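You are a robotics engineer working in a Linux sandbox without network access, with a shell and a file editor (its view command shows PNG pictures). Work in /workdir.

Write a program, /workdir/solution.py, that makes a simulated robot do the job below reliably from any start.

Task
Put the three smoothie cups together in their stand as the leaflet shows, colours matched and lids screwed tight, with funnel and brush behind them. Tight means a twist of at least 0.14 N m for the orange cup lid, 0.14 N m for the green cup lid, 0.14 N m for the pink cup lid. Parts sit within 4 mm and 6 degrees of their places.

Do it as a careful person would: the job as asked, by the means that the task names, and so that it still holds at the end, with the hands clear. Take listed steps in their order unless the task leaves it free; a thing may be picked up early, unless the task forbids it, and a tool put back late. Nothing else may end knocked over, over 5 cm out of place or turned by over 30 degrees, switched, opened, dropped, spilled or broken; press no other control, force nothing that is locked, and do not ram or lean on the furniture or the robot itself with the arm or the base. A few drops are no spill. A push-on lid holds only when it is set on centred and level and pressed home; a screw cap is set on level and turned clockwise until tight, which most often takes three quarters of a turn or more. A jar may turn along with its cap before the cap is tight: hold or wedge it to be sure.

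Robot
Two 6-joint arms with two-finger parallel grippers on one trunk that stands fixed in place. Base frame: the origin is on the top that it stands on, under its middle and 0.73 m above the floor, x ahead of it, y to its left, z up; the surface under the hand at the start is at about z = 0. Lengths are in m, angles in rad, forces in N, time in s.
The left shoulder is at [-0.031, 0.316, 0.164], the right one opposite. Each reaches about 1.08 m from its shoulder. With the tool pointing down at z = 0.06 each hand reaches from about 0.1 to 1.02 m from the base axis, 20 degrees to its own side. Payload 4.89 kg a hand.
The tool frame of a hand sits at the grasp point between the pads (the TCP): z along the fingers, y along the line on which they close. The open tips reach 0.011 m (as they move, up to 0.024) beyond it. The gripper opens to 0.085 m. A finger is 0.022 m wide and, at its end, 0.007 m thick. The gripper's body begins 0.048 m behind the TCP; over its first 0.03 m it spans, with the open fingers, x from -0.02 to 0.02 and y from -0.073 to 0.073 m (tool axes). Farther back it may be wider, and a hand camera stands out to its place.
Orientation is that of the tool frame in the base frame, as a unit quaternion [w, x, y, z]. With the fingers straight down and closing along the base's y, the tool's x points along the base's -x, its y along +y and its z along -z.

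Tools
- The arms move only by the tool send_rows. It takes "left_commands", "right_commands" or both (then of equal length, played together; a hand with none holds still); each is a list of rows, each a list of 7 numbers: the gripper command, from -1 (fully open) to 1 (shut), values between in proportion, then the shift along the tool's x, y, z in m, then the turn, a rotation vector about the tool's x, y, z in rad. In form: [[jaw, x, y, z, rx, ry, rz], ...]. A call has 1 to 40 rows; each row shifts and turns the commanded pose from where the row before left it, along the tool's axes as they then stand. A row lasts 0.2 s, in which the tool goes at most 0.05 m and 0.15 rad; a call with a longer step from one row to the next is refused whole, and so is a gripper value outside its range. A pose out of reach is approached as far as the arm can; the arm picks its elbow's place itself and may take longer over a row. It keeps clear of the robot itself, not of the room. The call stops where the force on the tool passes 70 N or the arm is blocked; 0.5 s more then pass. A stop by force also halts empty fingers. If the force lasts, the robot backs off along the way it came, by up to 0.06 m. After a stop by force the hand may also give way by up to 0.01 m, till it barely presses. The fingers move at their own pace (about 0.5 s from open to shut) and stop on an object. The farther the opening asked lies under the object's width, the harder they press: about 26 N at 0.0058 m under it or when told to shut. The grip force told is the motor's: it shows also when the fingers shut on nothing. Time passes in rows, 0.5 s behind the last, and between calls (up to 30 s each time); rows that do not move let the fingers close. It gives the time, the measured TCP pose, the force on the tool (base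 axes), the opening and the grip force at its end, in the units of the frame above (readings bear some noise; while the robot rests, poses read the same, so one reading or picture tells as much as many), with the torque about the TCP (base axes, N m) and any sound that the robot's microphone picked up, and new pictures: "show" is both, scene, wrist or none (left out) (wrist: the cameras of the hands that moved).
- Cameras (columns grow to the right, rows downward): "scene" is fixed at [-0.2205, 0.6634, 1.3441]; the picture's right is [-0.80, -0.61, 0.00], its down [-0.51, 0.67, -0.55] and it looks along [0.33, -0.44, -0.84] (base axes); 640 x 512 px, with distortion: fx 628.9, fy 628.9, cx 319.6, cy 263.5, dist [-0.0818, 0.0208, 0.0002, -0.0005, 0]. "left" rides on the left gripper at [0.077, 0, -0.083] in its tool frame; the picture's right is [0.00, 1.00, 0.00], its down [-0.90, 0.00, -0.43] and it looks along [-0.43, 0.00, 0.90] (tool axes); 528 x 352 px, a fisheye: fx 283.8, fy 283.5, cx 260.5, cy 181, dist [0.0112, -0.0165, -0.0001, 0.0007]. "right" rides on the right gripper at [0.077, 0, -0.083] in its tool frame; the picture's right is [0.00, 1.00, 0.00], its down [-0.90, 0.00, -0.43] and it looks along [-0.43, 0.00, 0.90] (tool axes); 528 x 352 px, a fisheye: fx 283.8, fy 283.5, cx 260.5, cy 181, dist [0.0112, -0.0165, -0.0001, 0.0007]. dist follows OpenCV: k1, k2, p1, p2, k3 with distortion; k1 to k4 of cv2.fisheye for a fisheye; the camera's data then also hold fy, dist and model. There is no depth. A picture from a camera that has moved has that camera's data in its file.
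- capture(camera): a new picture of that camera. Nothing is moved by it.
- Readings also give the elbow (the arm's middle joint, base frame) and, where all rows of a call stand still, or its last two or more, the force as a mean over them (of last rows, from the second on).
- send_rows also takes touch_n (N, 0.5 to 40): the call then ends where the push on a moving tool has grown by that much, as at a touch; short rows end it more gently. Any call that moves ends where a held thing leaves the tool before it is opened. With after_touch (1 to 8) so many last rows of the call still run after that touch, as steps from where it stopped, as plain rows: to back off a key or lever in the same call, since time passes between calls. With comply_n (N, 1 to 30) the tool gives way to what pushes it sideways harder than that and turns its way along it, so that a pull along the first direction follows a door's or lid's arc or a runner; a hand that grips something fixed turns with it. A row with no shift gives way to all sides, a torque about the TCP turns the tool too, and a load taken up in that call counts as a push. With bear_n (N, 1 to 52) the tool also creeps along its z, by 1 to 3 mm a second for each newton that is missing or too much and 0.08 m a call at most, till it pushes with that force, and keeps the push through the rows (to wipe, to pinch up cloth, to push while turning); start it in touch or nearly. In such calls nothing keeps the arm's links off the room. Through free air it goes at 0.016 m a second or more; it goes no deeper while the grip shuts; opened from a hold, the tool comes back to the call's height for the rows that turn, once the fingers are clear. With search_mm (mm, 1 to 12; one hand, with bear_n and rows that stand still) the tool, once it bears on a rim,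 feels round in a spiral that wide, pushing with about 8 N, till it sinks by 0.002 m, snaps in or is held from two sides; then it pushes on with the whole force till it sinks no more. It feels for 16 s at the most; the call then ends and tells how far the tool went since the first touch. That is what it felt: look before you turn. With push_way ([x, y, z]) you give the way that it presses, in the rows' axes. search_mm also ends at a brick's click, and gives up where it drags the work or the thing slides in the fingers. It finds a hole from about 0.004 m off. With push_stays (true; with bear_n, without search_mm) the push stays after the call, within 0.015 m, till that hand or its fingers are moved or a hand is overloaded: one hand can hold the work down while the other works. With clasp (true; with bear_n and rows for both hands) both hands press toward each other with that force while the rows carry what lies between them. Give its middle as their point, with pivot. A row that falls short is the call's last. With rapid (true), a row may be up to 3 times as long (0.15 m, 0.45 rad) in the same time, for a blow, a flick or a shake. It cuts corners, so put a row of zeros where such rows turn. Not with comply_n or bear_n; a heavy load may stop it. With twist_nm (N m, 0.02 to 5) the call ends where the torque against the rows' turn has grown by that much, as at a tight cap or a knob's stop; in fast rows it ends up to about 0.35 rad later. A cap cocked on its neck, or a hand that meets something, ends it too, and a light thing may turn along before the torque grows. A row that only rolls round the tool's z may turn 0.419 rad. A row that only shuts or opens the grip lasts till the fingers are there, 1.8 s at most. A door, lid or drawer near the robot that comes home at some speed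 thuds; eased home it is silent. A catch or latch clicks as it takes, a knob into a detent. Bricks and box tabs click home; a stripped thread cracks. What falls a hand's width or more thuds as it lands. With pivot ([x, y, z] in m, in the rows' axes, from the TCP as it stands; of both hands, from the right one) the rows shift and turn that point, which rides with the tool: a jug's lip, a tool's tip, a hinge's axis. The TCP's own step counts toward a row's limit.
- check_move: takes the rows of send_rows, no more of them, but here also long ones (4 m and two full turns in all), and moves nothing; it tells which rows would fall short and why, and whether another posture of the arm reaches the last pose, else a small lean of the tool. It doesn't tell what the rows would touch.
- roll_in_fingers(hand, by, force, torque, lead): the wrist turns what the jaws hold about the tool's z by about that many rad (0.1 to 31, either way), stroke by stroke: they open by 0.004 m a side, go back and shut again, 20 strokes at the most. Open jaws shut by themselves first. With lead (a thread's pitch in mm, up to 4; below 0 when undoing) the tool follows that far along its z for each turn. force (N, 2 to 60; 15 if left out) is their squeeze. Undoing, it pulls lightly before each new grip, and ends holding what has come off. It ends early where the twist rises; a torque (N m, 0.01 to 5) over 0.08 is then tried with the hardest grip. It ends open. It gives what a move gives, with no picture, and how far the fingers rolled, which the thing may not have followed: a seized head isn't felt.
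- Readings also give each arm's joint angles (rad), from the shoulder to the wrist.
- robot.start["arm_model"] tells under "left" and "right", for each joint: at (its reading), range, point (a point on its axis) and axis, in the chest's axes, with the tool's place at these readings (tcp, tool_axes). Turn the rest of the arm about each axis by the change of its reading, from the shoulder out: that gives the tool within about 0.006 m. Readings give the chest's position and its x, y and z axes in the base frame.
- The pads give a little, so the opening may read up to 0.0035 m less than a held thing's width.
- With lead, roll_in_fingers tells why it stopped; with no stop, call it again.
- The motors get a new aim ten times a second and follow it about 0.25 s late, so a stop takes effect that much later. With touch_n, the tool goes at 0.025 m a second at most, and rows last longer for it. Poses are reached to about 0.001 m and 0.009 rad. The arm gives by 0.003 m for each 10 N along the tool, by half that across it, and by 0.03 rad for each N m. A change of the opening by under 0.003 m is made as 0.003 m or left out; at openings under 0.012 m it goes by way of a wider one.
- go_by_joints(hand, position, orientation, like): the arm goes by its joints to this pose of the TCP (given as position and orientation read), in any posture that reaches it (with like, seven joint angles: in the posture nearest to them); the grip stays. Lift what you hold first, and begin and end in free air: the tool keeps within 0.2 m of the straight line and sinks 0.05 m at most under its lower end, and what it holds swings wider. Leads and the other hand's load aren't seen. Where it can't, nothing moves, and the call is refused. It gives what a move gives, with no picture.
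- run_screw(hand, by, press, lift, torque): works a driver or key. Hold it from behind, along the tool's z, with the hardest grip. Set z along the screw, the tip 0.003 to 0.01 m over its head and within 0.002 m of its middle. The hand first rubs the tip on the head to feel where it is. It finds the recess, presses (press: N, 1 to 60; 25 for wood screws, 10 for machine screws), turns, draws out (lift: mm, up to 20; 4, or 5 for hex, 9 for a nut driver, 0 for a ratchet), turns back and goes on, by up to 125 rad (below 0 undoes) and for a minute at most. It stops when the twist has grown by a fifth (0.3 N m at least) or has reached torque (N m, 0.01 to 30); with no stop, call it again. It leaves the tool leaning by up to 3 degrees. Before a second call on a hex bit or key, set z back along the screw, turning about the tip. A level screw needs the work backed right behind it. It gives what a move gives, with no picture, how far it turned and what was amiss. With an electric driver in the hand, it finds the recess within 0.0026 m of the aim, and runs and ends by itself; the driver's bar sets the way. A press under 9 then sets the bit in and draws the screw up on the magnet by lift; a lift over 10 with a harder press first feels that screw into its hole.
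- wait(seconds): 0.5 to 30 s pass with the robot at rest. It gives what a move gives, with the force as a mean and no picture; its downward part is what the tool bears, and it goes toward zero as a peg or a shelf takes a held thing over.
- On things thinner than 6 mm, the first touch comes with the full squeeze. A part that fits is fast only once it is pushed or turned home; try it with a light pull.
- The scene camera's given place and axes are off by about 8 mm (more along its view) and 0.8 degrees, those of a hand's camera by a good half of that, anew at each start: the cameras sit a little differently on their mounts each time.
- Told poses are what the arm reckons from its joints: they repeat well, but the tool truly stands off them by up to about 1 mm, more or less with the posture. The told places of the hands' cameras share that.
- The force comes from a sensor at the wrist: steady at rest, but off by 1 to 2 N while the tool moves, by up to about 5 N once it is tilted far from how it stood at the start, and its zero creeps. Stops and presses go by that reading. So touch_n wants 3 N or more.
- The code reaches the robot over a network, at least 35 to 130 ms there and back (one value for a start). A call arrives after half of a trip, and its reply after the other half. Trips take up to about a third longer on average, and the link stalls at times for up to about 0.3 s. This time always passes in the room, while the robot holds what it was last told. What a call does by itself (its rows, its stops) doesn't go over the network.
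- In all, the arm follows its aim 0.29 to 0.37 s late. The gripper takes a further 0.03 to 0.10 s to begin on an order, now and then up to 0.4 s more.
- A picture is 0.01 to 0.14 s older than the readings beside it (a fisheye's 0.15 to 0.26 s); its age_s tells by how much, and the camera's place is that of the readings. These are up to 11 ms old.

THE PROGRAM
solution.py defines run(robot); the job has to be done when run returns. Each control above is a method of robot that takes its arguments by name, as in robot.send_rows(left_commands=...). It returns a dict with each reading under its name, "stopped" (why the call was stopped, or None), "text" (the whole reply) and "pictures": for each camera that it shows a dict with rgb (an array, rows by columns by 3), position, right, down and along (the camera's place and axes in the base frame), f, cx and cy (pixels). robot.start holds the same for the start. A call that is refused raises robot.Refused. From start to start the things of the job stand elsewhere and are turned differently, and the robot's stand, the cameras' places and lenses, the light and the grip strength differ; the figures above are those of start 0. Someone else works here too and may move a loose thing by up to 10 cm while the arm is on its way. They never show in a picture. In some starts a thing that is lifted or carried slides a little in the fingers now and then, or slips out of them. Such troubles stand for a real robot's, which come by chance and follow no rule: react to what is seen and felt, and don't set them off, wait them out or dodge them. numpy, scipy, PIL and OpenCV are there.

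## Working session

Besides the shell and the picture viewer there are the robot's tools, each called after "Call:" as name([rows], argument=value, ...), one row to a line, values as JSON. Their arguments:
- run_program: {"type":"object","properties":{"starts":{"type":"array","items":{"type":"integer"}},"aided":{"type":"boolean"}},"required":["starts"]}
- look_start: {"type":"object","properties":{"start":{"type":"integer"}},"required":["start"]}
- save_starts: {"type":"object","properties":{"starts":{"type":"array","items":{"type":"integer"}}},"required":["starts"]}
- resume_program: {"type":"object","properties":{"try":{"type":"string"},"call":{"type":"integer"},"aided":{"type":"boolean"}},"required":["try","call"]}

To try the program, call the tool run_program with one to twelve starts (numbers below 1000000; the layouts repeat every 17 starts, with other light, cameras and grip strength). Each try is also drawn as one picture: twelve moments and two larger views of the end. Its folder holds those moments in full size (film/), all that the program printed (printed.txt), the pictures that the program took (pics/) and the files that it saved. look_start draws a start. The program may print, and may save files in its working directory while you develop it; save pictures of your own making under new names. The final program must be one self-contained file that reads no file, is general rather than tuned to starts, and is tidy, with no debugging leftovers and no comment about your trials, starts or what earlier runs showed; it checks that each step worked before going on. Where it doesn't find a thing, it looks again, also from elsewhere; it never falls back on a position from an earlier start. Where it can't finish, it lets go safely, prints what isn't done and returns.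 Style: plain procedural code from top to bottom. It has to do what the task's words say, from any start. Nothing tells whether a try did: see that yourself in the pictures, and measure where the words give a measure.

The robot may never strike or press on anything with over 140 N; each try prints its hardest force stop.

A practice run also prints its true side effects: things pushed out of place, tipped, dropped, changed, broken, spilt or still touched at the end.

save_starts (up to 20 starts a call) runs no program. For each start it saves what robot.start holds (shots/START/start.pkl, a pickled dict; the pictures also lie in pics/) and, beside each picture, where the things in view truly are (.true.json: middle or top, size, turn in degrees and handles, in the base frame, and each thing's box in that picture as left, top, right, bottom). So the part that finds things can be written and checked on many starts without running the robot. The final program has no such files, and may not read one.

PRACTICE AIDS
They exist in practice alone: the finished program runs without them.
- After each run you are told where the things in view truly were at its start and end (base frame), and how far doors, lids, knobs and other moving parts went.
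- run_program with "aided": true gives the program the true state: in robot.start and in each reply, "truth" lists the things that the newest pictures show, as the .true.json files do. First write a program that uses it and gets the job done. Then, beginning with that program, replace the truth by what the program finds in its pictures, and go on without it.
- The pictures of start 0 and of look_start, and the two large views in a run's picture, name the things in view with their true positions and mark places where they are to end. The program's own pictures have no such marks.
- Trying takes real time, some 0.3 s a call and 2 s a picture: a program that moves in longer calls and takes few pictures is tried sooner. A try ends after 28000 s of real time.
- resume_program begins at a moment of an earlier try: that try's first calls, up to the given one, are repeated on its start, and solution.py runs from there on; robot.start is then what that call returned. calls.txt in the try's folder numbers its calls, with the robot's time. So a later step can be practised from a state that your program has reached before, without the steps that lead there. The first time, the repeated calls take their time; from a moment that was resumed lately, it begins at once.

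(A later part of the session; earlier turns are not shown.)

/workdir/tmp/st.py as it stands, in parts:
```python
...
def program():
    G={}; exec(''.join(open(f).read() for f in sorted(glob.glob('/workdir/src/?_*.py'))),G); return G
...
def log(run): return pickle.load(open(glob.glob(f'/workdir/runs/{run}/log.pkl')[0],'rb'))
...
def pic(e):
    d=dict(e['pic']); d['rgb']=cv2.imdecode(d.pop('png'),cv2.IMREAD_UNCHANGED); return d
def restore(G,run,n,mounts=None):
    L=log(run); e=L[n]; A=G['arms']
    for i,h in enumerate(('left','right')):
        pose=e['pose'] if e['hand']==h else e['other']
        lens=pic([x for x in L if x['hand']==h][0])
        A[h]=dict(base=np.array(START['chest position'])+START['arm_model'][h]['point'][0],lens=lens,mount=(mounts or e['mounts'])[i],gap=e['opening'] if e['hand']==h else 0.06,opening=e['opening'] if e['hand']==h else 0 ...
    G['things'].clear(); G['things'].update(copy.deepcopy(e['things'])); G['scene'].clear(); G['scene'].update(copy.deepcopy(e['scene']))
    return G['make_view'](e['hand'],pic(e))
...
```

```bash
cd /workdir && cat src/f_move.py; sed -n 1,260p src/g_task.py
```

```text
# ---------------------------------------------------------------- moving

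def take_readings(reply):
    for hand in HANDS:
        w, x, y, z = reply[hand + '_orientation']
        arms[hand].update(pose=(np.array(reply[hand + '_position']), Rotation.from_quat([x, y, z, w]).as_matrix()),
                          opening=reply[hand + '_finger_gap'], force=np.array(reply[hand + '_force']))


def send(robot, hand, poses, **options):
    """Leads the tool through these poses, one row each. Returns whether it got to the last one."""
    arm = arms[hand]
    for first in range(0, len(poses), 40):
        chunk = [arm['aim'], *poses[first:first + 40]]
        rows = [[1 - 2 * arm['gap'] / OPEN, *(R0.T @ (p1 - p0)), *Rotation.from_matrix(R0.T @ R1).as_rotvec()]
                for (p0, R0), (p1, R1) in zip(chunk, chunk[1:])]
        reply = robot.send_rows(**{hand + '_commands': np.array(rows).tolist()}, **options)
        take_readings(reply)
        (p, R), (goal_p, goal_R) = arm['pose'], chunk[-1]
        miss = max(np.linalg.norm(p - goal_p), 0.35 * Rotation.from_matrix(R.T @ goal_R).magnitude())
        arm['stopped'] = bool(reply['stopped'])
        arm['aim'] = arm['pose'] if arm['stopped'] or miss > 0.004 else chunk[-1]
        if arm['stopped'] or miss > 0.01:
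            return False
    return True


def move_straight(robot, hand, p, R=None, step=0.025, **options):
    p0, R0 = arms[hand]['aim']
    turn = Rotation.from_matrix(R0.T @ (R0 if R is None else R)).as_rotvec()
    rows = int(max(np.linalg.norm(p - p0) / step, np.linalg.norm(turn) / 0.12)) + 1
    poses = [(p0 + t * (p - p0), R0 @ Rotation.from_rotvec(t * turn).as_matrix()) for t in np.arange(1, rows + 1) / rows]
    return send(robot, hand, poses, **options)


def move_by(robot, hand, shift, **options):
    return move_straight(robot, hand, arms[hand]['aim'][0] + shift, **options)


def follow(robot, hand, path):
    p, R, _ = arm_frames(hand, path[1:])
    return send(robot, hand, list(zip(p, R)))


def set_gap(robot, hand, gap):
    arms[hand]['gap'] = gap
    send(robot, hand, [arms[hand]['aim']] * 2)


def look(robot, hand, gap=None):
    """Sets the fingers, lets the hand come to rest and returns the view of its camera."""
    set_gap(robot, hand, arms[hand]['gap'] if gap is None else gap)
    view = make_view(hand, robot.capture(camera=hand)['pictures'][hand])
    arms[hand]['aim'] = view['p'], view['R']
    return view


def travel(robot, hand, goal):
    """Takes the hand to these joint angles. Returns whether it got there.

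    A load goes round the other arm where it can; otherwise that arm makes way first.
    """
    arm, tubes = arms[hand], obstacles()
    if not np.isfinite(goal).all():
        return False
    gap, load = arm['gap'], None
    if arm['load']:
        gap, load = arm['opening'], load_balls(arm['load'][0], *arm['load'][1])
        if ball_distance(*arm_balls(hand, goal, gap, load), *other_arm_balls(hand)) > ARM_MARGIN:
            path = find_route(hand, joints_now(hand), goal, gap, tubes, load, other_arm_balls(hand))
            if path is not None:
                return follow(robot, hand, path)
    path = find_route(hand, joints_now(hand), goal, gap, tubes, load)
    aside = None if path is None else parking_route(OTHER[hand], np.vstack([path[::2], goal]), tubes)
    return aside is not None and follow(robot, OTHER[hand], aside) and follow(robot, hand, path)


def withdraw(robot):
    """Raises both empty hands and takes them back to their own sides."""
    for hand in (*HANDS, HANDS[0]):
        path = route_to_any(hand, rest_postures(hand, obstacles()), obstacles())
        if path is not None:
            follow(robot, hand, path)


def look_from(robot, hand, p, R):
    """The view with the empty hand at this pose, in a list; an empty list if it can't go there."""
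    goal = solve_joints(hand, p, R)
    if spare_room(hand, goal[None], OPEN, obstacles(), TRAVEL_MARGIN)[0] > 0 and travel(robot, hand, goal):
        return [look(robot, hand, OPEN)]
    return []


def look_at(robot, point, distance, hands=HANDS, yaw=None):
    """A view of this point from above, near this yaw if one is given, in a list; an empty list if there is none."""
    options, tubes = [], obstacles()
    for hand in hands:
        low, high = pan_range(hand, tubes, joints_now(hand)[0])
        for pitch in (-0.45, -0.2, 0.05, -0.7):
            for more in (0, 0.05, 0.1):
                R = tool_down(YAWS, pitch + 0 * YAWS)
                p = point - R @ (CAMERA_AT + (distance + more) * CAMERA_AXES[:, 2])
                q = solve_joints(hand, p, R)
                cost = 0.1 * np.abs(q - joints_now(hand)).sum(1) + 5 * more + np.linalg.norm(point - arms[hand]['base'])
                cost += abs(pitch + 0.3) + (0 if yaw is None else 2 - 2 * np.cos(YAWS - yaw))
                clear = (spare_room(hand, q, OPEN, tubes, TRAVEL_MARGIN) > 0) & (q[:, 0] > low) & (q[:, 0] < high)
                options += [(cost[i], hand, p[i], R[i]) for i in np.flatnonzero(clear)]
    around = point + 0.03 * heading(YAWS[::4])
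    for _, hand, p, R in sorted(options, key=lambda option: option[0])[:25]:
        if visible(view_from(hand, p, R), around, ()).all() and (views := look_from(robot, hand, p, R)):
            return views
    return []


# ---------------------------------------------------------------- finding the things

# How well colour and outline have to fit for a part to count as found.
SURE = {'cup': 0.18, 'grid': 0.3, 'lid': 0.4, 'funnel': 0.3, 'straw': 0.25, 'brush': 0.28, 'lying cup': 0.62}
LOOKOUTS = [np.array([x, y, 0.02]) for x in (0.12, 0.26, 0.4) for y in np.arange(-0.58, 0.75, 0.16)]


def spot_part(views, name, centre, radius, enough=1.0):
    """Notes a loose part's place if the views show it within this circle. Returns how sure they are, and where."""
    thing = things[name]
    fit, foot = find_part(views, name, centre, radius)
    sure, axis = fit / SURE[thing['kind']], UP
    if thing['kind'] == 'cup' and sure < 1:
        fit, *pose = find_lying_cup(views, name, centre, radius)
        if fit / SURE['lying cup'] > sure:
            sure, (foot, axis) = fit / SURE['lying cup'], pose
    if sure >= enough:
        thing.update(foot=foot, axis=axis)
        if thing['kind'] in THIN:
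            thing['foot'] = thing['holder'] = fit_holder(best_views(views, foot + 0.1 * UP, 3) or views, name)
    return sure, foot


def still_there(view, name):
    """Refines the place of a loose part. Returns whether the view shows it where it was."""
    return spot_part([view], name, things[name]['foot'], 0.012, enough=0.75)[0] >= 0.75


def look_for(robot, names, near, views, radius):
    """Finds these parts in the views, else from above doubtful places, else all over the table. Returns whether it did."""

    def covered(point):
        return any(unit(camera_of(view)[0] - point)[2] > 0.9 for view in best_views(views, point, len(views)))

    places = [near * [1, 1, 0]] + sorted(LOOKOUTS, key=lambda point: 0.4 * covered(point) + np.linalg.norm(point - near))
    visited = []
    while True:
        for name in names:
            if things[name]['foot'] is None and views:
                sure, foot = spot_part(views, name, near, radius)
                if 0.55 < sure < 1:
                    places.insert(0, foot)
        places = [place for place in places if all(np.linalg.norm(place - other) > 0.04 for other in visited)]
        found = all(things[name]['foot'] is not None for name in names)
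        if found or not places:
            return found
        near, radius = places[0], 0.22
        visited.append(near)
        views = look_at(robot, near, 0.32)


def survey(robot):
    """Finds the stand, the cameras' seats, the leaflet and the parts. Returns the rings' colours, or None.

    Until the tall things are known, the hands stay high and the shoulders don't swing over the trays.
    """
    scene.update(floor=0.18, leaflet=(0.44, 0.1, 0.4))
    for hand in HANDS:
        arms[hand]['least_pan'] = min(joints_now(hand)[0] - 0.02, -0.1)
    views = []
    for hand, out in (('left', 1), ('right', -1)):
        for x, y, z, yaw, pitch in ((0.4, 0.24, 0.35, 0, -0.6), (0.36, 0.25, 0.36, 1.57, -0.2), (0.38, 0.2, 0.34, -1.3, -0.2)):
            views += look_from(robot, hand, np.array([x, out * y, z]), tool_down(out * yaw, pitch))
    for y in (0.1, -0.05, 0.25, -0.2, 0.4):
        if calibrate(views) > 0.5:
            break
        views += look_at(robot, np.array([0.3, y, 0.03]), 0.32)
    else:
        return None
    for hand, out in (('right', -1), ('left', 1)):
        for yaw in (-2.6, -0.7, 1.2):
            views += look_at(robot, on_stand((0, 0), 0.03), 0.28, [hand], out * yaw)
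    if calibrate(views) < 0.5:
        return None
    find_leaflet(views)
    look_for(robot, [name for name in things if name not in ('funnel', *GRIDS)], on_stand((0, 0), 0), views, 1)
    for hand in HANDS:
        arms[hand]['least_pan'] = -np.pi
    found = look_for(robot, list(things), on_stand((0, 0), 0), views, 1)
    scene['floor'] = 0
    return ring_colours(views) if found else None


def find_again(robot, name, near, view):
    """Searches for a part that isn't where it was thought to be. Returns whether it was found."""
    things[name].update(foot=None, seated=False)
    scene['floor'] = 0.13
    found = look_for(robot, [name], near, [view], 0.13)
    scene['floor'] = 0
    return found


# ---------------------------------------------------------------- taking and placing

# Where a part is held while its seat is looked at: (back, aside) from the seat.
BESIDE_SEAT = ((0.055, 0.055), (0.055, -0.055), (0, 0.07), (0, -0.07), (-0.055, 0.055), (-0.055, -0.055),
               (0.08, 0), (-0.08, 0), (0.1, 0.06), (0.1, -0.06), (0.16, 0))


def holding(hand, kind):
    return abs(arms[hand]['opening'] - GRIP[kind][0]) < 0.004


def let_go(robot, hand, gap, rise):
    arms[hand]['load'] = None
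    set_gap(robot, hand, gap)
    move_by(robot, hand, rise * UP)


def release(robot, hand):
    """Opens the fingers just enough to free the held part, and raises them above it."""
    kind = arms[hand]['load'][0]
    let_go(robot, hand, release_gap(kind), hover_rise(kind))


def lower_to_touch(robot, hand):
    """Lowers the held part straight down until it rests on something."""
    p, R = arms[hand]['aim']
    move_by(robot, hand, -(p + R @ arms[hand]['load'][1][0])[2] * UP, step=0.005, touch_n=5)


def take(robot, name, hand, pitch, yaw):
    """Picks a part up. Returns whether the hand holds it; if not, the part's place has been looked up anew."""
    thing, arm = things[name], arms[hand]
    kind, foot = thing['kind'], thing['foot']
    hold, gap, rise = nominal_hold(kind, pitch), pick_gap(kind, foot), hover_rise(kind, thing['axis'])
    p, R = tool_poses(hold, foot, thing['axis'], yaw)
    arm['gap'] = min(arm['gap'], gap)
    if not travel(robot, hand, solve_joints(hand, p + rise * UP, R)):
        return False
    view = look(robot, hand, gap)
    if not still_there(view, name):
        find_again(robot, name, foot, view)
        return False
    for other, neighbour in things.items():
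        if neighbour['foot'] is not None and not neighbour['seated'] and 0.02 < np.linalg.norm(neighbour['foot'] - foot) < 0.14:
            spot_part([view], other, neighbour['foot'], 0.012)
    foot = thing['foot']
    p, R = tool_poses(hold, foot, thing['axis'], yaw)
    way_down = solve_joints(hand, p + np.linspace(0, rise, 4)[:, None] * UP, R)
    if spare_room(hand, way_down, gap, obstacles([name]), WORK_MARGIN).min() < 0:
        return False
    if move_straight(robot, hand, p + rise * UP, R) and move_straight(robot, hand, p, step=0.005, touch_n=8):
        view = look(robot, hand, 0)
        if holding(hand, kind):
            arm['load'] = kind, gripped_hold(view, name)
            move_by(robot, hand, first_lift(kind, foot))
            if holding(hand, kind) and not arm['stopped']:
                thing['foot'] = None
                return True
    let_go(robot, hand, gap, rise)
    find_again(robot, name, foot, look(robot, hand))
    return False


def seat_of(name):
    """Where a part's foot belongs: on its place in the stand, or on the part that it goes onto."""
    thing = things[name]
    below = things[thing['onto']]['foot'] if thing['onto'] else on_stand(thing['place'], 0)
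    return np.array([below[0], below[1], SEATED[thing['kind']]])


def sight_seat(views, name):
    """Refines from these views where a part has to go. Returns whether they show its seat."""
    seen = refit_stand(views)
    return refit_seated(views, things[name]['onto']) if things[name]['onto'] else seen


def view_seat(robot, name, hand, yaw):
    """Carries a part to where the camera sees its seat beside it, and returns that view; None if there is none."""
    kind, hold = arms[hand]['load']
    for back, aside in BESIDE_SEAT:
        centre = seat_of(name) * [1, 1, 0]
        p, R = tool_poses(hold, centre + 0.215 * UP - back * heading(yaw) + aside * heading(yaw + np.pi / 2), UP, yaw)
        goal, load = solve_joints(hand, p, R), load_balls(kind, *hold)
        if spare_room(hand, goal[None], GRIP[kind][0], obstacles(), TRAVEL_MARGIN, load, other_arm_balls(hand))[0] < 0:
            continue
        if visible(view_from(hand, p, R), centre + ENTRY[kind] * UP + 0.033 * heading(YAWS), ()).mean() < 0.7:
            continue
        arrived = travel(robot, hand, goal)
        if not holding(hand, kind):
            return None
        if arrived:
            view = look(robot, hand)
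            if sight_seat([view], name):
                return view
    return None


def lower(robot, hand, target, depth, yaw):
    """Lowers the held part into a seat this deep, feeling for the opening if it stays on the rim. Returns whether it is in."""
    arm = arms[hand]
    kind, hold = arm['load']
    p, R = tool_poses(hold, target, UP, yaw)
    move_straight(robot, hand, p + (depth + 0.008) * UP, R)
    for feel in (False, False, True):
        if feel:
            send(robot, hand, [arm['aim']] * 3, bear_n=6, search_mm=5, push_way=(-hold[1]).tolist())
            arm['aim'] = arm['pose']
        move_by(robot, hand, min(p[2] - 0.006 - arm['aim'][0][2], -0.001) * UP, step=0.005, touch_n=5)
        if not holding(hand, kind):
            return False
        if arm['pose'][0][2] - p[2] < np.clip(depth / 2, 0.004, 0.016):
            return True
    move_by(robot, hand, (p[2] + depth + 0.02 - arm['aim'][0][2]) * UP)
    return False


def put_in_seat(robot, name, hand, yaw):
    """Brings the held part into its seat, looking anew if it doesn't go in. Returns whether it is in."""
    arm, kind = arms[hand], things[name]['kind']
    depth = ENTRY[kind] - SEATED[kind]
    for _ in range(3):
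        first = view_seat(robot, name, hand, yaw)
        if not holding(hand, kind):
            return False
        views = [] if first is None else [first]
        if views:
            arm['load'] = kind, carried_hold(views, kind, arm['load'][1])
        p, R = tool_poses(arm['load'][1], seat_of(name), UP, yaw)
        arrived = travel(robot, hand, solve_joints(hand, p + (depth + 0.02) * UP, R))
        views.append(look(robot, hand))
        if not holding(hand, kind):
            return False
        if arrived and (sight_seat(views, name) or first is not None):
            arm['load'] = kind, carried_hold(views, kind, arm['load'][1])
            if lower(robot, hand, seat_of(name), depth, yaw):
                return True
    return False


def set_down(robot, name, hand, foot, yaw):
    """Stands the held part at a free place, or back in its holder, and lets go."""
    arm, kind = arms[hand], things[name]['kind']
    depth = 0.045 if kind in THIN else 0
    p, R = tool_poses(arm['load'][1], foot, UP, yaw)
    if travel(robot, hand, solve_joints(hand, p + (depth + 0.02) * UP, R)):
        view = look(robot, hand)
        if holding(hand, kind):
            arm['load'] = kind, carried_hold([view], kind, arm['load'][1])
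            lower(robot, hand, foot, depth, yaw)
    elif holding(hand, kind):
        lower_to_touch(robot, hand)
    release(robot, hand)


def pick_up(robot, name, target, depth, failed):
    """Takes a part in a way that also suits its target, preferring ways that haven't failed. Returns that way, or None."""
    before = things[name]['foot']
    way, aside = plan_transfer(name, target, depth, failed)
    if way is None:
        withdraw(robot)
        way, aside = plan_transfer(name, target, depth, failed)
    if way is None:
        return None
    follow(robot, OTHER[way[0]], aside)
    if take(robot, name, *way[:3]):
        return way
```

```bash
cd /workdir && sed -n 261,500p src/g_task.py; cat tmp/trace.py; ls runs | tail -15
```

```text
    if things[name]['foot'] is not None and np.linalg.norm(things[name]['foot'] - before) < 0.003:
        failed.append(way[:3])
    return None


def free_spots(name):
    """Level places that other parts have left, where this one can be stood; a thin part can't stand."""
    spots = [thing['home'] for thing in things.values() if thing['kind'] not in THIN and things[name]['kind'] not in THIN]
    return [spot for spot in spots if tube_distance(spot[None] + 0.01 * UP, obstacles([name]))[0] > 0.04]


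def shift_part(robot, name, spots):
    """Stands a part upright at one of these spots. Returns whether it stands there."""
    thing, failed = things[name], []
    for spot in spots * 3:
        if thing['foot'] is not None and transfer_options(name, spot, 0, obstacles([name])):
            way = pick_up(robot, name, spot, 0, failed)
            if way:
                set_down(robot, name, way[0], spot, way[3])
                if not find_again(robot, name, spot, look(robot, way[0])):
                    return False
                if level_distance(thing['foot'], spot) < 0.03 and not lying(thing['axis']):
                    return True
    return False


def make_way(robot, name):
    """Moves one of the loose parts that hem this one in to a free spot. Returns whether it did."""
    if things[name]['foot'] is None:
        return False
    grip = things[name]['foot'] + GRIP[things[name]['kind']][1] * things[name]['axis']
    distances = {other: level_distance(thing['foot'], grip) for other, thing in things.items()
                 if other != name and thing['foot'] is not None and not thing['seated']}
    return any(shift_part(robot, other, [spot for spot in free_spots(other) if level_distance(spot, grip) > 0.1])
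               for other in sorted(distances, key=distances.get) if distances[other] < 0.1)


def seat_part(robot, name):
    """Moves a part into its seat, if need be by way of a free spot, and checks it. Returns the hand that did it, or None."""
    thing, failed = things[name], []
    kind = thing['kind']
    depth = ENTRY[kind] - SEATED[kind]
    for _ in range(10):
        if thing['foot'] is None:
            return None
        if lying(thing['axis']) or not transfer_options(name, seat_of(name), depth, obstacles([name])):
            if shift_part(robot, name, free_spots(name)) or make_way(robot, name):
                continue
            return None
        start = thing['foot']
        way = pick_up(robot, name, seat_of(name), depth, failed)
        if way is None:
            continue
        hand, _, take_yaw, give_yaw = way
        if put_in_seat(robot, name, hand, give_yaw):
            release(robot, hand)
            thing.update(foot=seat_of(name), seated=True)
            if check_seated(robot, name, [look(robot, hand)]):
                return hand
            if find_again(robot, name, seat_of(name), look(robot, hand)):
                continue
            thing.update(foot=seat_of(name), seated=True)
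            return hand
        if holding(hand, kind):
            set_down(robot, name, hand, start, take_yaw)
            failed.append(way[:3])
        else:
            let_go(robot, hand, pick_gap(kind, start), hover_rise(kind))
        find_again(robot, name, arms[hand]['pose'][0], look(robot, hand))
    return None


def check_seated(robot, name, views):
    """Whether these views, or else new ones from other sides, show a part in its seat."""
    for yaw in (None, 0.0, 2.1, -2.1):
        if yaw is not None:
            views = look_at(robot, things[name]['foot'] + height_of(things[name]['kind']) * UP, 0.2, yaw=yaw)
        if views:
            refit_stand(views)
            if refit_seated(views, name):
                return True
    return False


def free_grids(robot, last_cup):
    """Moves to a free spot each grid that an arm could no longer get at with the last cup in the stand."""
    cup = part_tubes('cup', seat_of(last_cup))
    target, depth = on_stand(RINGS[1], SEATED['grid']), ENTRY['grid'] - SEATED['grid']

    def within_reach(name, foot):
        here, things[name]['foot'] = things[name]['foot'], foot
        options = transfer_options(name, target, depth, obstacles([name, last_cup]) + cup, pan=0.3)
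        things[name]['foot'] = here
        return bool(options)

    for name in GRIDS:
        if not within_reach(name, things[name]['foot']):
            shift_part(robot, name, [spot for spot in free_spots(name) if within_reach(name, spot)])


# ---------------------------------------------------------------- screwing

TWIST, PRESS, LEAD, LID_HOME = 0.22, 35, 0.004, 0.118


def press(robot, hand, force, rest):
    """Moves the tool up or down until it bears down with about this force beyond the reading at rest."""
    for _ in range(5):
        missing = force - (arms[hand]['force'][2] - rest)
        if abs(missing) < 5:
            break
        move_by(robot, hand, -0.0003 * missing * UP, step=0.005)


def twist(robot, hand, angle, step):
    """Turns the tool clockwise, sinking with the thread, until the twist has grown. Returns how far it turned."""
    p, R = arms[hand]['aim']
    before = solve_joints(hand, *arms[hand]['pose'])[5]
    poses = [(p - a * LEAD / (2 * np.pi) * UP, R @ Rotation.from_rotvec(a * UP).as_matrix()) for a in np.arange(step, angle, step)]
    send(robot, hand, poses, twist_nm=TWIST)
    return SIDE[hand] * (solve_joints(hand, *arms[hand]['pose'])[5] - before)


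def screw_lid(robot, name, hand):
    """Screws a lid tight, pressing it so that the cup doesn't turn along. Returns whether it is tight and down."""
    thing = things[name]
    for _ in range(7):
        arm = arms[hand]
        knob = thing['foot'] - tool_down(0.0) @ nominal_hold('lid', 0.0)[0] - 0.002 * UP
        goal = solve_joints(hand, knob + 0.035 * UP, tool_down(0.0))
        goal[5] = -2.8 * SIDE[hand]
        if spare_room(hand, goal[None], 0.06, obstacles(), WORK_MARGIN)[0] < 0 or not travel(robot, hand, goal):
            hand = OTHER[hand]
            continue
        before = thing['foot']
        sight_lid(look(robot, hand, 0.06), name)
        knob = knob + thing['foot'] - before
        move_straight(robot, hand, knob, arm_frames(hand, goal)[1], step=0.012)
        set_gap(robot, hand, 0)
        tight, rest = False, arm['force'][2]
        if holding(hand, 'lid'):
            press(robot, hand, PRESS, rest)
            turned = twist(robot, hand, 5.6, 0.149)
            while arm['stopped'] and turned < 5.1 and not tight:
                press(robot, hand, PRESS + 3, rest)
                more = twist(robot, hand, 0.54, 0.035)
                turned, tight = turned + more, arm['stopped'] and more < 0.2
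            press(robot, hand, 0, rest)
        let_go(robot, hand, 0.06, hover_rise('lid'))
        if sight_lid(look(robot, hand), name) and tight:
            return thing['foot'][2] < LID_HOME + 0.0025
    return False


def sight_lid(view, name):
    """Refines the place and the height of a lid on its cup. Returns whether it was seen there."""
    refit_stand([view])
    foot, _, share = fit_pose([view], 'lid', things[name]['foot'], np.eye(3), [0.004, 0.004, 0.005, 0, 0, 0], obstacles([name]))
    if share > 0.45:
        things[name]['foot'] = foot
    return share > 0.45


# ---------------------------------------------------------------- the job

def prepare(robot):
    """Sets up the arms and the list of parts, in the order in which they are best told apart."""
    for hand in HANDS:
        arms[hand] = dict(base=np.array(robot.start['chest position']) + robot.start['arm_model'][hand]['point'][0],
                          lens=robot.start['pictures'][hand], mount=np.zeros(6), gap=OPEN, load=None)
    take_readings(robot.start)
    for arm in arms.values():
        arm['aim'] = arm['pose']
    parts = [(f'{colour} {kind}', kind, colour) for kind in ('lid', 'straw', 'cup') for colour in COLOURS]
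    parts += [('brush', 'brush', 'white'), ('funnel', 'funnel', 'white')] + [(name, 'grid', 'white') for name in GRIDS]
    for name, kind, colour in parts:
        things[name] = dict(kind=kind, colour=colour, foot=None, axis=UP, seated=False, place=None, onto=None, loose=kind == 'lid')


def assemble(robot, colours):
    """Follows the leaflet step by step, up to the first step that fails."""
    for thing in things.values():
        thing['home'] = thing['foot']
    for name, place in (('funnel', PEG), ('brush', SOCKET)):
        things[name]['place'] = place
        if not seat_part(robot, name):
            return
    for colour, ring in reversed(list(zip(colours, RINGS))):
        things[f'{colour} cup']['place'] = ring
        if ring == RINGS[0]:
            free_grids(robot, f'{colour} cup')
        if not seat_part(robot, f'{colour} cup'):
            return
    empty = [f'{colour} cup' for colour in colours]
    for name in GRIDS:
        for cup in empty:
            things[name]['onto'] = cup
            if seat_part(robot, name):
                empty.remove(cup)
                break
        else:
            return
    for colour in colours:
        name = f'{colour} lid'
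        things[name]['onto'] = f'{colour} cup'
        hand = seat_part(robot, name)
        if not hand or not screw_lid(robot, name, hand):
            return
        things[name]['loose'] = False
    for colour in colours:
        things[f'{colour} straw']['onto'] = f'{colour} lid'
        if not seat_part(robot, f'{colour} straw'):
            return


def inspect(robot):
    """Takes a last look at the parts that show from above."""
    views = look_at(robot, on_stand((0, 0), 0.12), 0.3)
    for name, thing in things.items():
        if thing['seated'] and thing['kind'] not in ('cup', 'grid'):
            thing['seated'] = check_seated(robot, name, views)


def run(robot):
    prepare(robot)
    try:
        colours = survey(robot)
        if colours:
            assemble(robot, colours)
            inspect(robot)
    except robot.Refused as refusal:
        print('A move was refused:', refusal)
        for hand in HANDS:
            if arms[hand]['load']:
                lower_to_touch(robot, hand)
                release(robot, hand)
    withdraw(robot)
    undone = [f'{name} not in place' for name, thing in things.items() if not thing['seated']]
    undone += [f'{name} not tight' for name, thing in things.items() if thing['loose']]
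    print('Not done: ' + ', '.join(undone) if undone else 'All parts are in place and the lids are tight.')


# ================= development tracing
import pickle, time, copy, traceback, sys
LOG, LINES, STACK, EVENTS, TRUTH = [], [], [], [], {}
def _f(x):
    if isinstance(x, dict): return 'view%s' % x.get('n', '') if 'balls' in x else 'dict'
    if isinstance(x, (list, tuple)): return '(' + ','.join(_f(i) for i in list(x)[:7]) + ')'
    if isinstance(x, np.ndarray): return '[' + ' '.join('%.4f' % v for v in x) + ']' if x.ndim == 1 and len(x) < 8 else 'M'
    if isinstance(x, (float, np.floating)): return '%.3f' % x
    return str(x) if isinstance(x, (str, int, bool, np.bool_, type(None))) else ''
def _say(text): LINES.append('  ' * len(STACK) + text)
def _wrap(name, enter=False):
    f = globals()[name]
    def g(*a, **k):
        args = ' '.join(_f(x) for x in a).strip(); t0 = time.process_time()
        if enter: _say('%s %s' % (name, args))
        STACK.append(name + ''.join(' ' + x for x in a if isinstance(x, str) and x not in HANDS))
        try: r = f(*a, **k)
        finally: STACK.pop()
        _say('%s %s -> %s  %.1fs' % (name, '' if enter else args, _f(r), time.process_time() - t0))
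        if name == 'find_again' and not any(s.startswith('free_grids') for s in STACK): EVENTS.append('again:%s:%s' % (a[1], r))
        if name == 'withdraw' and STACK: EVENTS.append('withdraw@' + STACK[-1])
        if name == 'free_grids' and time.process_time() - t0 > 8: EVENTS.append('staged?')
        if name in ('take', 'lower', 'put_in_seat', 'seat_part', 'shift_part', 'screw_lid', 'check_seated', 'sight_lid', 'view_seat', 'travel') and (r is None or not r):
            EVENTS.append('%s@%s' % (name, STACK[-1] if STACK else ''))
        if name == 'carried_hold' and np.linalg.norm(r[0] - a[2][0]) > 0.002: EVENTS.append('slid:%s:%s' % (a[1], ((r[0] - a[2][0]) * 1000).round().astype(int).tolist()))
        return r
    globals()[name] = g
for _n in ('survey', 'look_for', 'look_at', 'find_again', 'take', 'view_seat', 'lower', 'put_in_seat', 'set_down', 'seat_part', 'shift_part', 'check_seated', 'free_grids', 'screw_lid', 'travel', 'withdraw'): _wrap(_n, True)
for _n in ('calibrate', 'find_part', 'find_lying_cup', 'fit_holder', 'fit_held', 'carried_hold', 'refit_stand', 'refit_seated', 'sight_lid', 'plan_transfer', 'ring_colours', 'twist'): _wrap(_n)
_fit_pose = fit_pose
def fit_pose(views, kind, origin, *a, **k):
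    r = _fit_pose(views, kind, origin, *a, **k)
    if STACK and STACK[-1].split()[0] in ('refit_stand', 'refit_seated', 'sight_lid', 'fit_holder'): _say('fit %s share %.2f moved %s' % (kind, r[2], ((r[0] - origin) * 1000).round(1)))
    return r
_make_view = make_view
def make_view(hand, picture):
    v = _make_view(hand, picture); v['n'] = len(LOG)
    d = {k: x for k, x in picture.items() if k != 'rgb'}; d['png'] = cv2.imencode('.png', picture['rgb'])[1]
    LOG.append(dict(hand=hand, tag='/'.join(STACK), pic=d, pose=arms[hand]['pose'], aim=arms[hand]['aim'], opening=arms[hand]['opening'], truth=TRUTH.get('now'),
        other=arms[OTHER[hand]]['pose'], things=copy.deepcopy(things), load=arms[hand]['load'], scene=copy.deepcopy(scene), mounts=[arms[h]['mount'] for h in HANDS]))
    _say('VIEW %d' % v['n']); return v
class _Robot:
    def __init__(S, r): S.r, S.start, S.n, S.clock, S.Refused = r, r.start, 0, 0, getattr(r, 'Refused', KeyError)
    def capture(S, **k):
        S.n += 1; r = S.r.capture(**k); TRUTH['now'] = r.get('truth'); return r
    def send_rows(S, **k):
        S.n += 1; r = S.r.send_rows(**k); h = 'left' if 'left_commands' in k else 'right'; S.clock = r['clock']
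        p, R = arms[h]['aim']
        for row in k[h + '_commands']: p, R = p + R @ row[1:4], R @ Rotation.from_rotvec(row[4:]).as_matrix()
        e = (np.array(r[h + '_position']) - p) * 1000; o = [x for x in k if 'commands' not in x]
        extra = [l for l in r['text'].split('\n') if 'sound' in l or 'heard' in l or 'search' in l]
        _say('#%d t%.0f %s x%d %s at %s err %s F %s gap %.4f %s %s' % (S.n, r['clock'], h[0], len(k[h + '_commands']), ','.join(o), r[h + '_position'], e.round(1).tolist(), r[h + '_force'], r[h + '_finger_gap'], (r['stopped'] or '')[:90], ' '.join(extra)[:260]))
        top = STACK[-1].split()[0] if STACK else ''
        if 'search_mm' in k: EVENTS.append('rim:' + [s for s in STACK if s.startswith(('seat_part', 'shift_part'))][-1][10:])
        elif r['stopped'] and not o: EVENTS.append('STOP#%d:%s' % (S.n, r['stopped'][:30]))
        elif not o and np.linalg.norm(e) > 4 and top != 'screw_lid': EVENTS.append('miss#%d:%.0f' % (S.n, np.linalg.norm(e)))
        return r
_run = run
def run(robot):
    R = _Robot(robot)
    try: _run(R)
    except Exception: _say(traceback.format_exc()); EVENTS.append('CRASH ' + traceback.format_exc()[-400:])
    print('t %.0f calls %d views %d' % (R.clock, R.n, len(LOG)), ' | '.join(dict.fromkeys(EVENTS))[:700])
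    if not globals().get('FAKE'):
        pickle.dump(LOG, open('log.pkl', 'wb')); open('trace.txt', 'w').write('\n'.join(LINES))
027_start26
028_start118
029_start118
030_start116
030_start128
030_start129
030_start130
030_start131
030_start132
030_start133
030_start134
030_start135
030_start136
030_start137
030_start138
```

```bash
cd /workdir && cat > tmp/t_fun.py <<'E'
import sys; sys.path.insert(0,'/workdir/tmp')
import st, numpy as np
for run in ('030_start130','030_start135','030_start138'):
    L=st.log(run); last=None
    print(run,len(L))
    for n,e in enumerate(L):
        t=[x for x in (e['truth'] or []) if 'funnel' in x['name']]
        if t:
            d={k:v for k,v in t[0].items() if k not in ('box','name')}
            if str(d)!=last: print(' ',n,e['hand'],e['tag'][-50:],d)
            last=str(d)
E
OMP_NUM_THREADS=1 python3 tmp/t_fun.py | cut -c1-260 | head -60; for r in 130 135 138; do echo == $r; grep -n "seat_part" runs/030_start$r/trace.txt | head -2; done
```

```text
030_start130 47
  0 left survey {'centre': [0.289, 0.402, 0.032], 'size': [0.058, 0.058, 0.054], 'yaw': 165.0, 'tilt': 0, 'foot_top_z': [0.005, 0.059]}
  14 left seat_part funnel/take funnel {'centre': [0.247, 0.473, 0.029], 'size': [0.058, 0.058, 0.054], 'yaw': -164.0, 'tilt': 76, 'foot_top_z': [-0.018, 0.075]}
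030_start135 44
  0 left survey {'centre': [0.232, 0.322, 0.032], 'size': [0.058, 0.058, 0.054], 'yaw': 118.0, 'tilt': 0, 'foot_top_z': [0.005, 0.059]}
  14 left seat_part funnel/take funnel {'centre': [0.233, 0.322, 0.032], 'size': [0.058, 0.058, 0.054], 'yaw': 117.0, 'tilt': 1, 'foot_top_z': [0.005, 0.06]}
  15 left seat_part funnel {'centre': [0.212, 0.276, 0.027], 'size': [0.058, 0.058, 0.054], 'yaw': 24.0, 'tilt': 65, 'foot_top_z': [-0.02, 0.075]}
030_start138 46
  0 left survey {'centre': [0.25, 0.215, 0.032], 'size': [0.058, 0.058, 0.054], 'yaw': -90.0, 'tilt': 0, 'foot_top_z': [0.005, 0.059]}
  14 left seat_part funnel {'centre': [0.272, 0.159, 0.028], 'size': [0.058, 0.058, 0.054], 'yaw': -149.0, 'tilt': 75, 'foot_top_z': [-0.018, 0.074]}
== 130
115:seat_part funnel
382:seat_part  -> None  14.0s
== 135
114:seat_part funnel
366:seat_part  -> None  13.0s
== 138
105:seat_part funnel
378:seat_part  -> None  14.4s
```

```bash
cd /workdir && for r in 130 135 138; do echo == $r; n=$(grep -n "^seat_part" runs/030_start$r/trace.txt | head -1 | cut -d: -f1); sed -n "$n,+42p" runs/030_start$r/trace.txt | cut -c1-210; done
```

```text
== 130
seat_part funnel
  plan_transfer funnel [0.3557 0.2477 0.0150] 0.027 () -> ((left,-0.150,0.262,0.000),M)  0.5s
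  take funnel left -0.150 0.262
    travel left [-0.4996 -0.5701 2.5555 1.8396 1.6060 -0.2352]
      #42 t110 l x17  at [0.2902, 0.4012, 0.1114] err [0.7, -1.0, 1.3] F [-0.2, 0.2, -0.2] gap 0.0804  
    travel  -> True  0.0s
    #43 t111 l x2  at [0.2902, 0.4013, 0.1115] err [0.7, -0.9, 1.4] F [-0.2, 0.2, -0.1] gap 0.0804  
    VIEW 13
    find_part (view13) funnel [0.2882 0.4019 0.0050] 0.012 -> (0.462,[0.2891 0.4021 0.0050])  0.1s
    find_part (view13) green cup [0.4210 0.4160 0.0050] 0.012 -> (0,None)  0.0s
    find_lying_cup (view13) green cup [0.4210 0.4160 0.0050] 0.012 -> (0,None,[0.0000 0.0000 1.0000])  0.0s
    find_part (view13) first grid [0.3045 0.4950 0.0050] 0.012 -> (0,None)  0.0s
    #45 t112 l x1  at [0.2904, 0.4033, 0.1097] err [0.0, 0.9, -0.4] F [-1.1, 0.4, 0.2] gap 0.0804  
    #46 t115 l x10 touch_n at [0.2903, 0.4031, 0.0649] err [-0.1, 0.7, 0.8] F [-1.2, 0.2, 0.7] gap 0.0804  
    #47 t117 l x2  at [0.2903, 0.4031, 0.0648] err [-0.1, 0.7, 0.7] F [-1.4, 0.2, 0.7] gap 0.0000  
    VIEW 14
    #49 t119 l x2  at [0.2903, 0.4031, 0.0648] err [0.0, 0.0, 0.0] F [-1.4, 0.2, 0.6] gap 0.0804  
    #50 t120 l x2  at [0.2901, 0.4029, 0.1106] err [-0.2, -0.2, -0.2] F [-0.4, 0.7, -1.1] gap 0.0804  
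    #51 t121 l x2  at [0.29, 0.4028, 0.1101] err [-0.3, -0.3, -0.7] F [-0.5, 0.7, -1.1] gap 0.0804  
    VIEW 15
    find_again funnel [0.2891 0.4021 0.0050] view15
      look_for (funnel) [0.2891 0.4021 0.0050] (view15) 0.130
        find_part (view15) funnel [0.2891 0.4021 0.0050] 0.130 -> (0.134,[0.2620 0.4745 0.0050])  0.3s
        look_at [0.2891 0.4021 0.0000] 0.320
          travel left [-0.5069 -0.6849 2.3143 1.4352 1.6190 -0.2404]
            #53 t123 l x4  at [0.2708, 0.3969, 0.2144] err [-0.5, -0.4, 0.6] F [-1.6, 0.0, -0.2] gap 0.0804  
          travel  -> True  0.0s
          #54 t124 l x2  at [0.2708, 0.3969, 0.2143] err [-0.5, -0.4, 0.5] F [-1.6, -0.2, -0.1] gap 0.0852  
          VIEW 16
        look_at  -> (view16)  0.1s
        find_part (view16) funnel [0.2891 0.4021 0.0000] 0.220 -> (0.151,[0.4891 0.3566 0.0000])  0.4s
        look_at [0.4000 0.3800 0.0200] 0.320
          travel left [-0.2614 -0.3248 2.0924 1.5742 1.6222 -0.2564]
            #56 t127 l x4  at [0.3822, 0.3804, 0.2338] err [0.7, 0.4, -0.0] F [-0.9, 0.8, -0.6] gap 0.0852  
          travel  -> True  0.0s
          #57 t128 l x2  at [0.3819, 0.3805, 0.2339] err [0.4, 0.5, 0.1] F [-0.9, 1.0, -0.8] gap 0.0852  
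          VIEW 17
        look_at  -> (view17)  0.1s
        find_part (view17) funnel [0.4000 0.3800 0.0200] 0.220 -> (0.116,[0.2436 0.4619 0.0050])  0.4s
        look_at [0.2600 0.5400 0.0200] 0.320
          travel left [-0.9010 -0.3015 2.0760 1.3524 1.7318 -0.3428]
            #59 t131 l x11  at [0.2899, 0.5571, 0.2317] err [-0.4, -0.4, -0.1] F [-1.5, 0.8, 0.3] gap 0.0852  
          travel  -> True  0.0s
== 135
seat_part funnel
  plan_transfer funnel [0.2827 0.1488 0.0150] 0.027 () -> ((left,-0.300,5.760,5.760),M)  0.5s
  take funnel left -0.300 5.760
    travel left [0.0058 -0.5343 2.5295 1.7326 1.7176 -0.4984]
      #42 t108 l x16  at [0.2341, 0.3201, 0.1117] err [-0.6, -0.4, 0.6] F [0.3, -0.3, 0.0] gap 0.0803  
    travel  -> True  0.0s
    #43 t109 l x2  at [0.2339, 0.3201, 0.1117] err [-0.8, -0.4, 0.6] F [0.2, -0.4, 0.2] gap 0.0803  
    VIEW 13
    find_part (view13) funnel [0.2325 0.3218 0.0050] 0.012 -> (0.494,[0.2333 0.3218 0.0050])  0.1s
    find_part (view13) green cup [0.3609 0.3383 0.0050] 0.012 -> (0,None)  0.0s
    find_lying_cup (view13) green cup [0.3609 0.3383 0.0050] 0.012 -> (0,None,[0.0000 0.0000 1.0000])  0.0s
    find_part (view13) second grid [0.2592 0.4037 0.0050] 0.012 -> (0.723,[0.2594 0.4037 0.0050])  0.2s
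    #45 t110 l x1  at [0.236, 0.3205, 0.1108] err [0.5, -0.0, -0.3] F [0.3, -0.7, 0.4] gap 0.0803  
    #46 t113 l x10 touch_n at [0.2362, 0.3206, 0.0652] err [0.7, 0.1, 0.1] F [0.9, -0.1, 0.1] gap 0.0803  
    #47 t115 l x2  at [0.2362, 0.3205, 0.0653] err [0.7, -0.0, 0.2] F [0.3, -0.5, 0.0] gap 0.0568  
    VIEW 14
    fit_held (view14) funnel ([-0.0146 -0.0004 0.0586],[0.2933 0.0017 -0.9560]) (0.004,0.004,0,0,0,0) 0 ((0.189,-0.116,0.005,0.000,0.000,1.000,0.045),(0.189,-0.116,0.005,0.000,0.000,1.000,0.003),(0.179,-0.255,0
    #49 t116 l x2  at [0.236, 0.3205, 0.0951] err [-0.2, 0.0, -0.2] F [0.8, 0.1, -0.8] gap 0.0568  
  take  -> True  0.4s
  put_in_seat funnel left 5.760
    view_seat funnel left 5.760
      travel left [0.3319 -0.3836 2.0118 1.3357 1.6267 -0.1835]
        #50 t118 l x6  at [0.2657, 0.2269, 0.2648] err [0.6, 4.9, -10.5] F [0.6, -0.1, 0.0] gap 0.0000 stopped in row 6 (left hand): the held thing left the tool; the commanded pose is now the  heard: thud
      travel  -> False  0.0s
    view_seat  -> None  0.0s
  put_in_seat  -> False  0.0s
  #51 t120 l x2  at [0.2659, 0.2267, 0.2648] err [0.2, -0.2, 0.0] F [0.7, -0.2, -0.2] gap 0.0796  
  #52 t122 l x2  at [0.2658, 0.2266, 0.3111] err [0.1, -0.3, 0.3] F [0.2, -0.4, -0.2] gap 0.0796  
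  #53 t123 l x2  at [0.2657, 0.2266, 0.3108] err [0.0, -0.3, 0.0] F [0.1, -0.5, -0.2] gap 0.0796  
  VIEW 15
  find_again funnel [0.2658 0.2266 0.3111] view15
    look_for (funnel) [0.2658 0.2266 0.3111] (view15) 0.130
      find_part (view15) funnel [0.2658 0.2266 0.3111] 0.130 -> (0.058,[0.2334 0.2713 0.0050])  0.3s
      look_at [0.2658 0.2266 0.0000] 0.320
        travel left [0.2880 -0.4991 2.2409 1.5472 1.6172 -0.2310]
          #55 t125 l x3  at [0.2491, 0.2364, 0.214] err [-0.7, 0.6, 0.2] F [0.5, -0.7, 0.1] gap 0.0796  
        travel  -> True  0.0s
        #56 t126 l x2  at [0.2493, 0.2364, 0.2136] err [-0.5, 0.6, -0.2] F [0.6, -0.7, 0.7] gap 0.0851  
        VIEW 16
      look_at  -> (view16)  0.1s
      find_part (view16) funnel [0.2658 0.2266 0.0000] 0.220 -> (0.102,[0.4158 0.2311 0.0050])  0.3s
      look_at [0.2600 0.0600 0.0200] 0.320
        travel left [0.7545 -0.1366 1.9519 1.6235 1.6282 -0.2872]
== 138
seat_part funnel
  plan_transfer funnel [0.3025 0.0398 0.0150] 0.027 () -> ((left,0,6.021,5.760),M)  0.5s
  take funnel left 0 6.021
    travel left [0.3235 -0.4845 2.5589 2.0744 1.5708 0.0617]
      #38 t96 l x18  at [0.2498, 0.2155, 0.1088] err [-0.3, 0.5, 0.1] F [-0.3, 0.3, 0.4] gap 0.0805  
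    travel  -> True  0.0s
    #39 t97 l x2  at [0.2498, 0.2154, 0.109] err [-0.3, 0.4, 0.3] F [-0.1, 0.1, 0.3] gap 0.0805  
    VIEW 12
    find_part (view12) funnel [0.2501 0.2150 0.0050] 0.012 -> (0.658,[0.2507 0.2154 0.0050])  0.1s
    find_part (view12) second grid [0.3048 0.2951 0.0050] 0.012 -> (0.576,[0.3053 0.2954 0.0050])  0.1s
    #41 t99 l x1  at [0.2508, 0.2155, 0.1088] err [0.1, 0.1, 0.1] F [0.1, 0.1, 0.0] gap 0.0805  
    #42 t102 l x10 touch_n at [0.2506, 0.2152, 0.0624] err [-0.1, -0.2, -0.3] F [0.4, -0.2, 0.4] gap 0.0805  
    #43 t103 l x2  at [0.2507, 0.2151, 0.0627] err [-0.0, -0.3, -0.0] F [0.2, -0.2, 0.3] gap 0.0572  
    VIEW 13
    fit_held (view13) funnel ([0.0003 0.0005 0.0577],[-0.0035 -0.0035 -1.0000]) (0.004,0.004,0,0,0,0) 0 ((0.225,-0.233,0.005,0.000,0.000,1.000,0.045),(0.225,-0.233,0.005,0.000,0.000,1.000,0.003),(0.220,-0.373,0
    #45 t105 l x2  at [0.2503, 0.2152, 0.0922] err [-0.4, 0.1, -0.5] F [0.0, -0.5, -0.9] gap 0.0572  
  take  -> True  0.4s
  put_in_seat funnel left 5.760
    view_seat funnel left 5.760
      travel left [0.5801 -0.3259 2.0300 1.7075 1.5710 0.0565]
        #46 t107 l x6  at [0.282, 0.1137, 0.2722] err [-0.1, -0.6, -0.5] F [0.1, 0.1, -0.1] gap 0.0000 stopped in row 6 (left hand): the held thing left the tool; the commanded pose is now the  heard: thud
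      travel  -> False  0.0s
    view_seat  -> None  0.0s
  put_in_seat  -> False  0.0s
  #47 t108 l x2  at [0.2819, 0.1137, 0.272] err [-0.1, 0.0, -0.2] F [0.4, 0.1, 0.0] gap 0.0799  
  #48 t110 l x2  at [0.2817, 0.1138, 0.3181] err [-0.3, 0.1, -0.1] F [0.1, 0.4, -0.6] gap 0.0799  
  #49 t111 l x2  at [0.2819, 0.1137, 0.3184] err [-0.1, 0.0, 0.2] F [0.0, 0.2, -0.9] gap 0.0799  
  VIEW 14
  find_again funnel [0.2817 0.1138 0.3181] view14
    look_for (funnel) [0.2817 0.1138 0.3181] (view14) 0.130
      find_part (view14) funnel [0.2817 0.1138 0.3181] 0.130 -> (0.119,[0.2856 0.1598 0.0050])  0.4s
      look_at [0.2817 0.1138 0.0000] 0.320
        travel left [0.5773 -0.2193 2.0686 1.6496 1.5601 0.0526]
          #51 t113 l x4  at [0.2658, 0.1227, 0.2134] err [0.1, -0.3, -0.4] F [0.0, 0.3, 0.6] gap 0.0799  
        travel  -> True  0.0s
        #52 t114 l x2  at [0.2658, 0.1226, 0.2135] err [0.1, -0.4, -0.3] F [-0.1, 0.5, 0.4] gap 0.0848  
        VIEW 15
      look_at  -> (view15)  0.1s
      find_part (view15) funnel [0.2817 0.1138 0.0000] 0.220 -> (0.143,[0.4594 0.0948 0.0000])  0.4s
      look_at [0.4000 0.0600 0.0200] 0.320
        travel left [0.5390 0.0667 1.7540 1.6208 1.5677 0.0151]
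          #54 t117 l x7  at [0.3847, 0.0692, 0.2341] err [0.7, -0.0, 0.3] F [-0.4, 0.7, 0.8] gap 0.0848  
        travel  -> True  0.0s
```

```bash
cd /workdir && cat > tmp/t_fun2.py <<'E'
import sys; sys.path.insert(0,'/workdir/tmp')
import st, numpy as np, cv2
rows=[]
for run,ns in (('030_start130',(13,15,16)),('030_start135',(13,15,16)),('030_start138',(12,14,15))):
    L=st.log(run); row=[]
    for n in ns:
        im=st.pic(L[n])['rgb']
        t=[x for x in L[n]['truth'] if 'funnel' in x['name']]
        b=t[0]['box'] if t else [200,120,300,220]
        cx,cy=int((b[0]+b[2])/2),int((b[1]+b[3])/2); h=90
        pad=cv2.copyMakeBorder(im,h,h,h,h,cv2.BORDER_CONSTANT)
        row.append(cv2.resize(pad[cy:cy+2*h,cx:cx+2*h],(400,400),interpolation=cv2.INTER_CUBIC))
    rows.append(np.hstack(row))
cv2.imwrite('tmp/fun_a.png',np.vstack(rows)[...,::-1])
E
OMP_NUM_THREADS=1 python3 tmp/t_fun2.py
```

```text
Traceback (most recent call last):
  File "/workdir/tmp/t_fun2.py", line 9, in <module>
    b=t[0]['box'] if t else [200,120,300,220]
      ~~~~^^^^^^^
KeyError: 'box'
```

View /workdir/tmp/fun_a.png

```text
The path /workdir/tmp/fun_a.png does not exist. Please provide a valid path.
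```

```bash
cd /workdir && cat > tmp/t_fun2.py <<'E'
import sys; sys.path.insert(0,'/workdir/tmp')
import st, numpy as np, cv2
G=st.program()
rows=[]
for run,ns in (('030_start130',(13,15,16)),('030_start135',(13,15,16)),('030_start138',(12,14,15))):
    L=st.log(run); row=[]
    for n in ns:
        v=st.restore(G,run,n)
        im=st.pic(L[n])['rgb']
        t=[x for x in L[n]['truth'] if 'funnel' in x['name']]
        cx,cy=G['project'](v,np.array(t[0]['centre'])).astype(int); h=70
        pad=cv2.copyMakeBorder(im,h,h,h,h,cv2.BORDER_CONSTANT)
        row.append(cv2.resize(pad[cy:cy+2*h,cx:cx+2*h],(400,400),interpolation=cv2.INTER_CUBIC))
    rows.append(np.hstack(row))
cv2.imwrite('tmp/fun_a.png',np.vstack(rows)[...,::-1])
E
OMP_NUM_THREADS=1 python3 tmp/t_fun2.py
```

```text
(no output)
```

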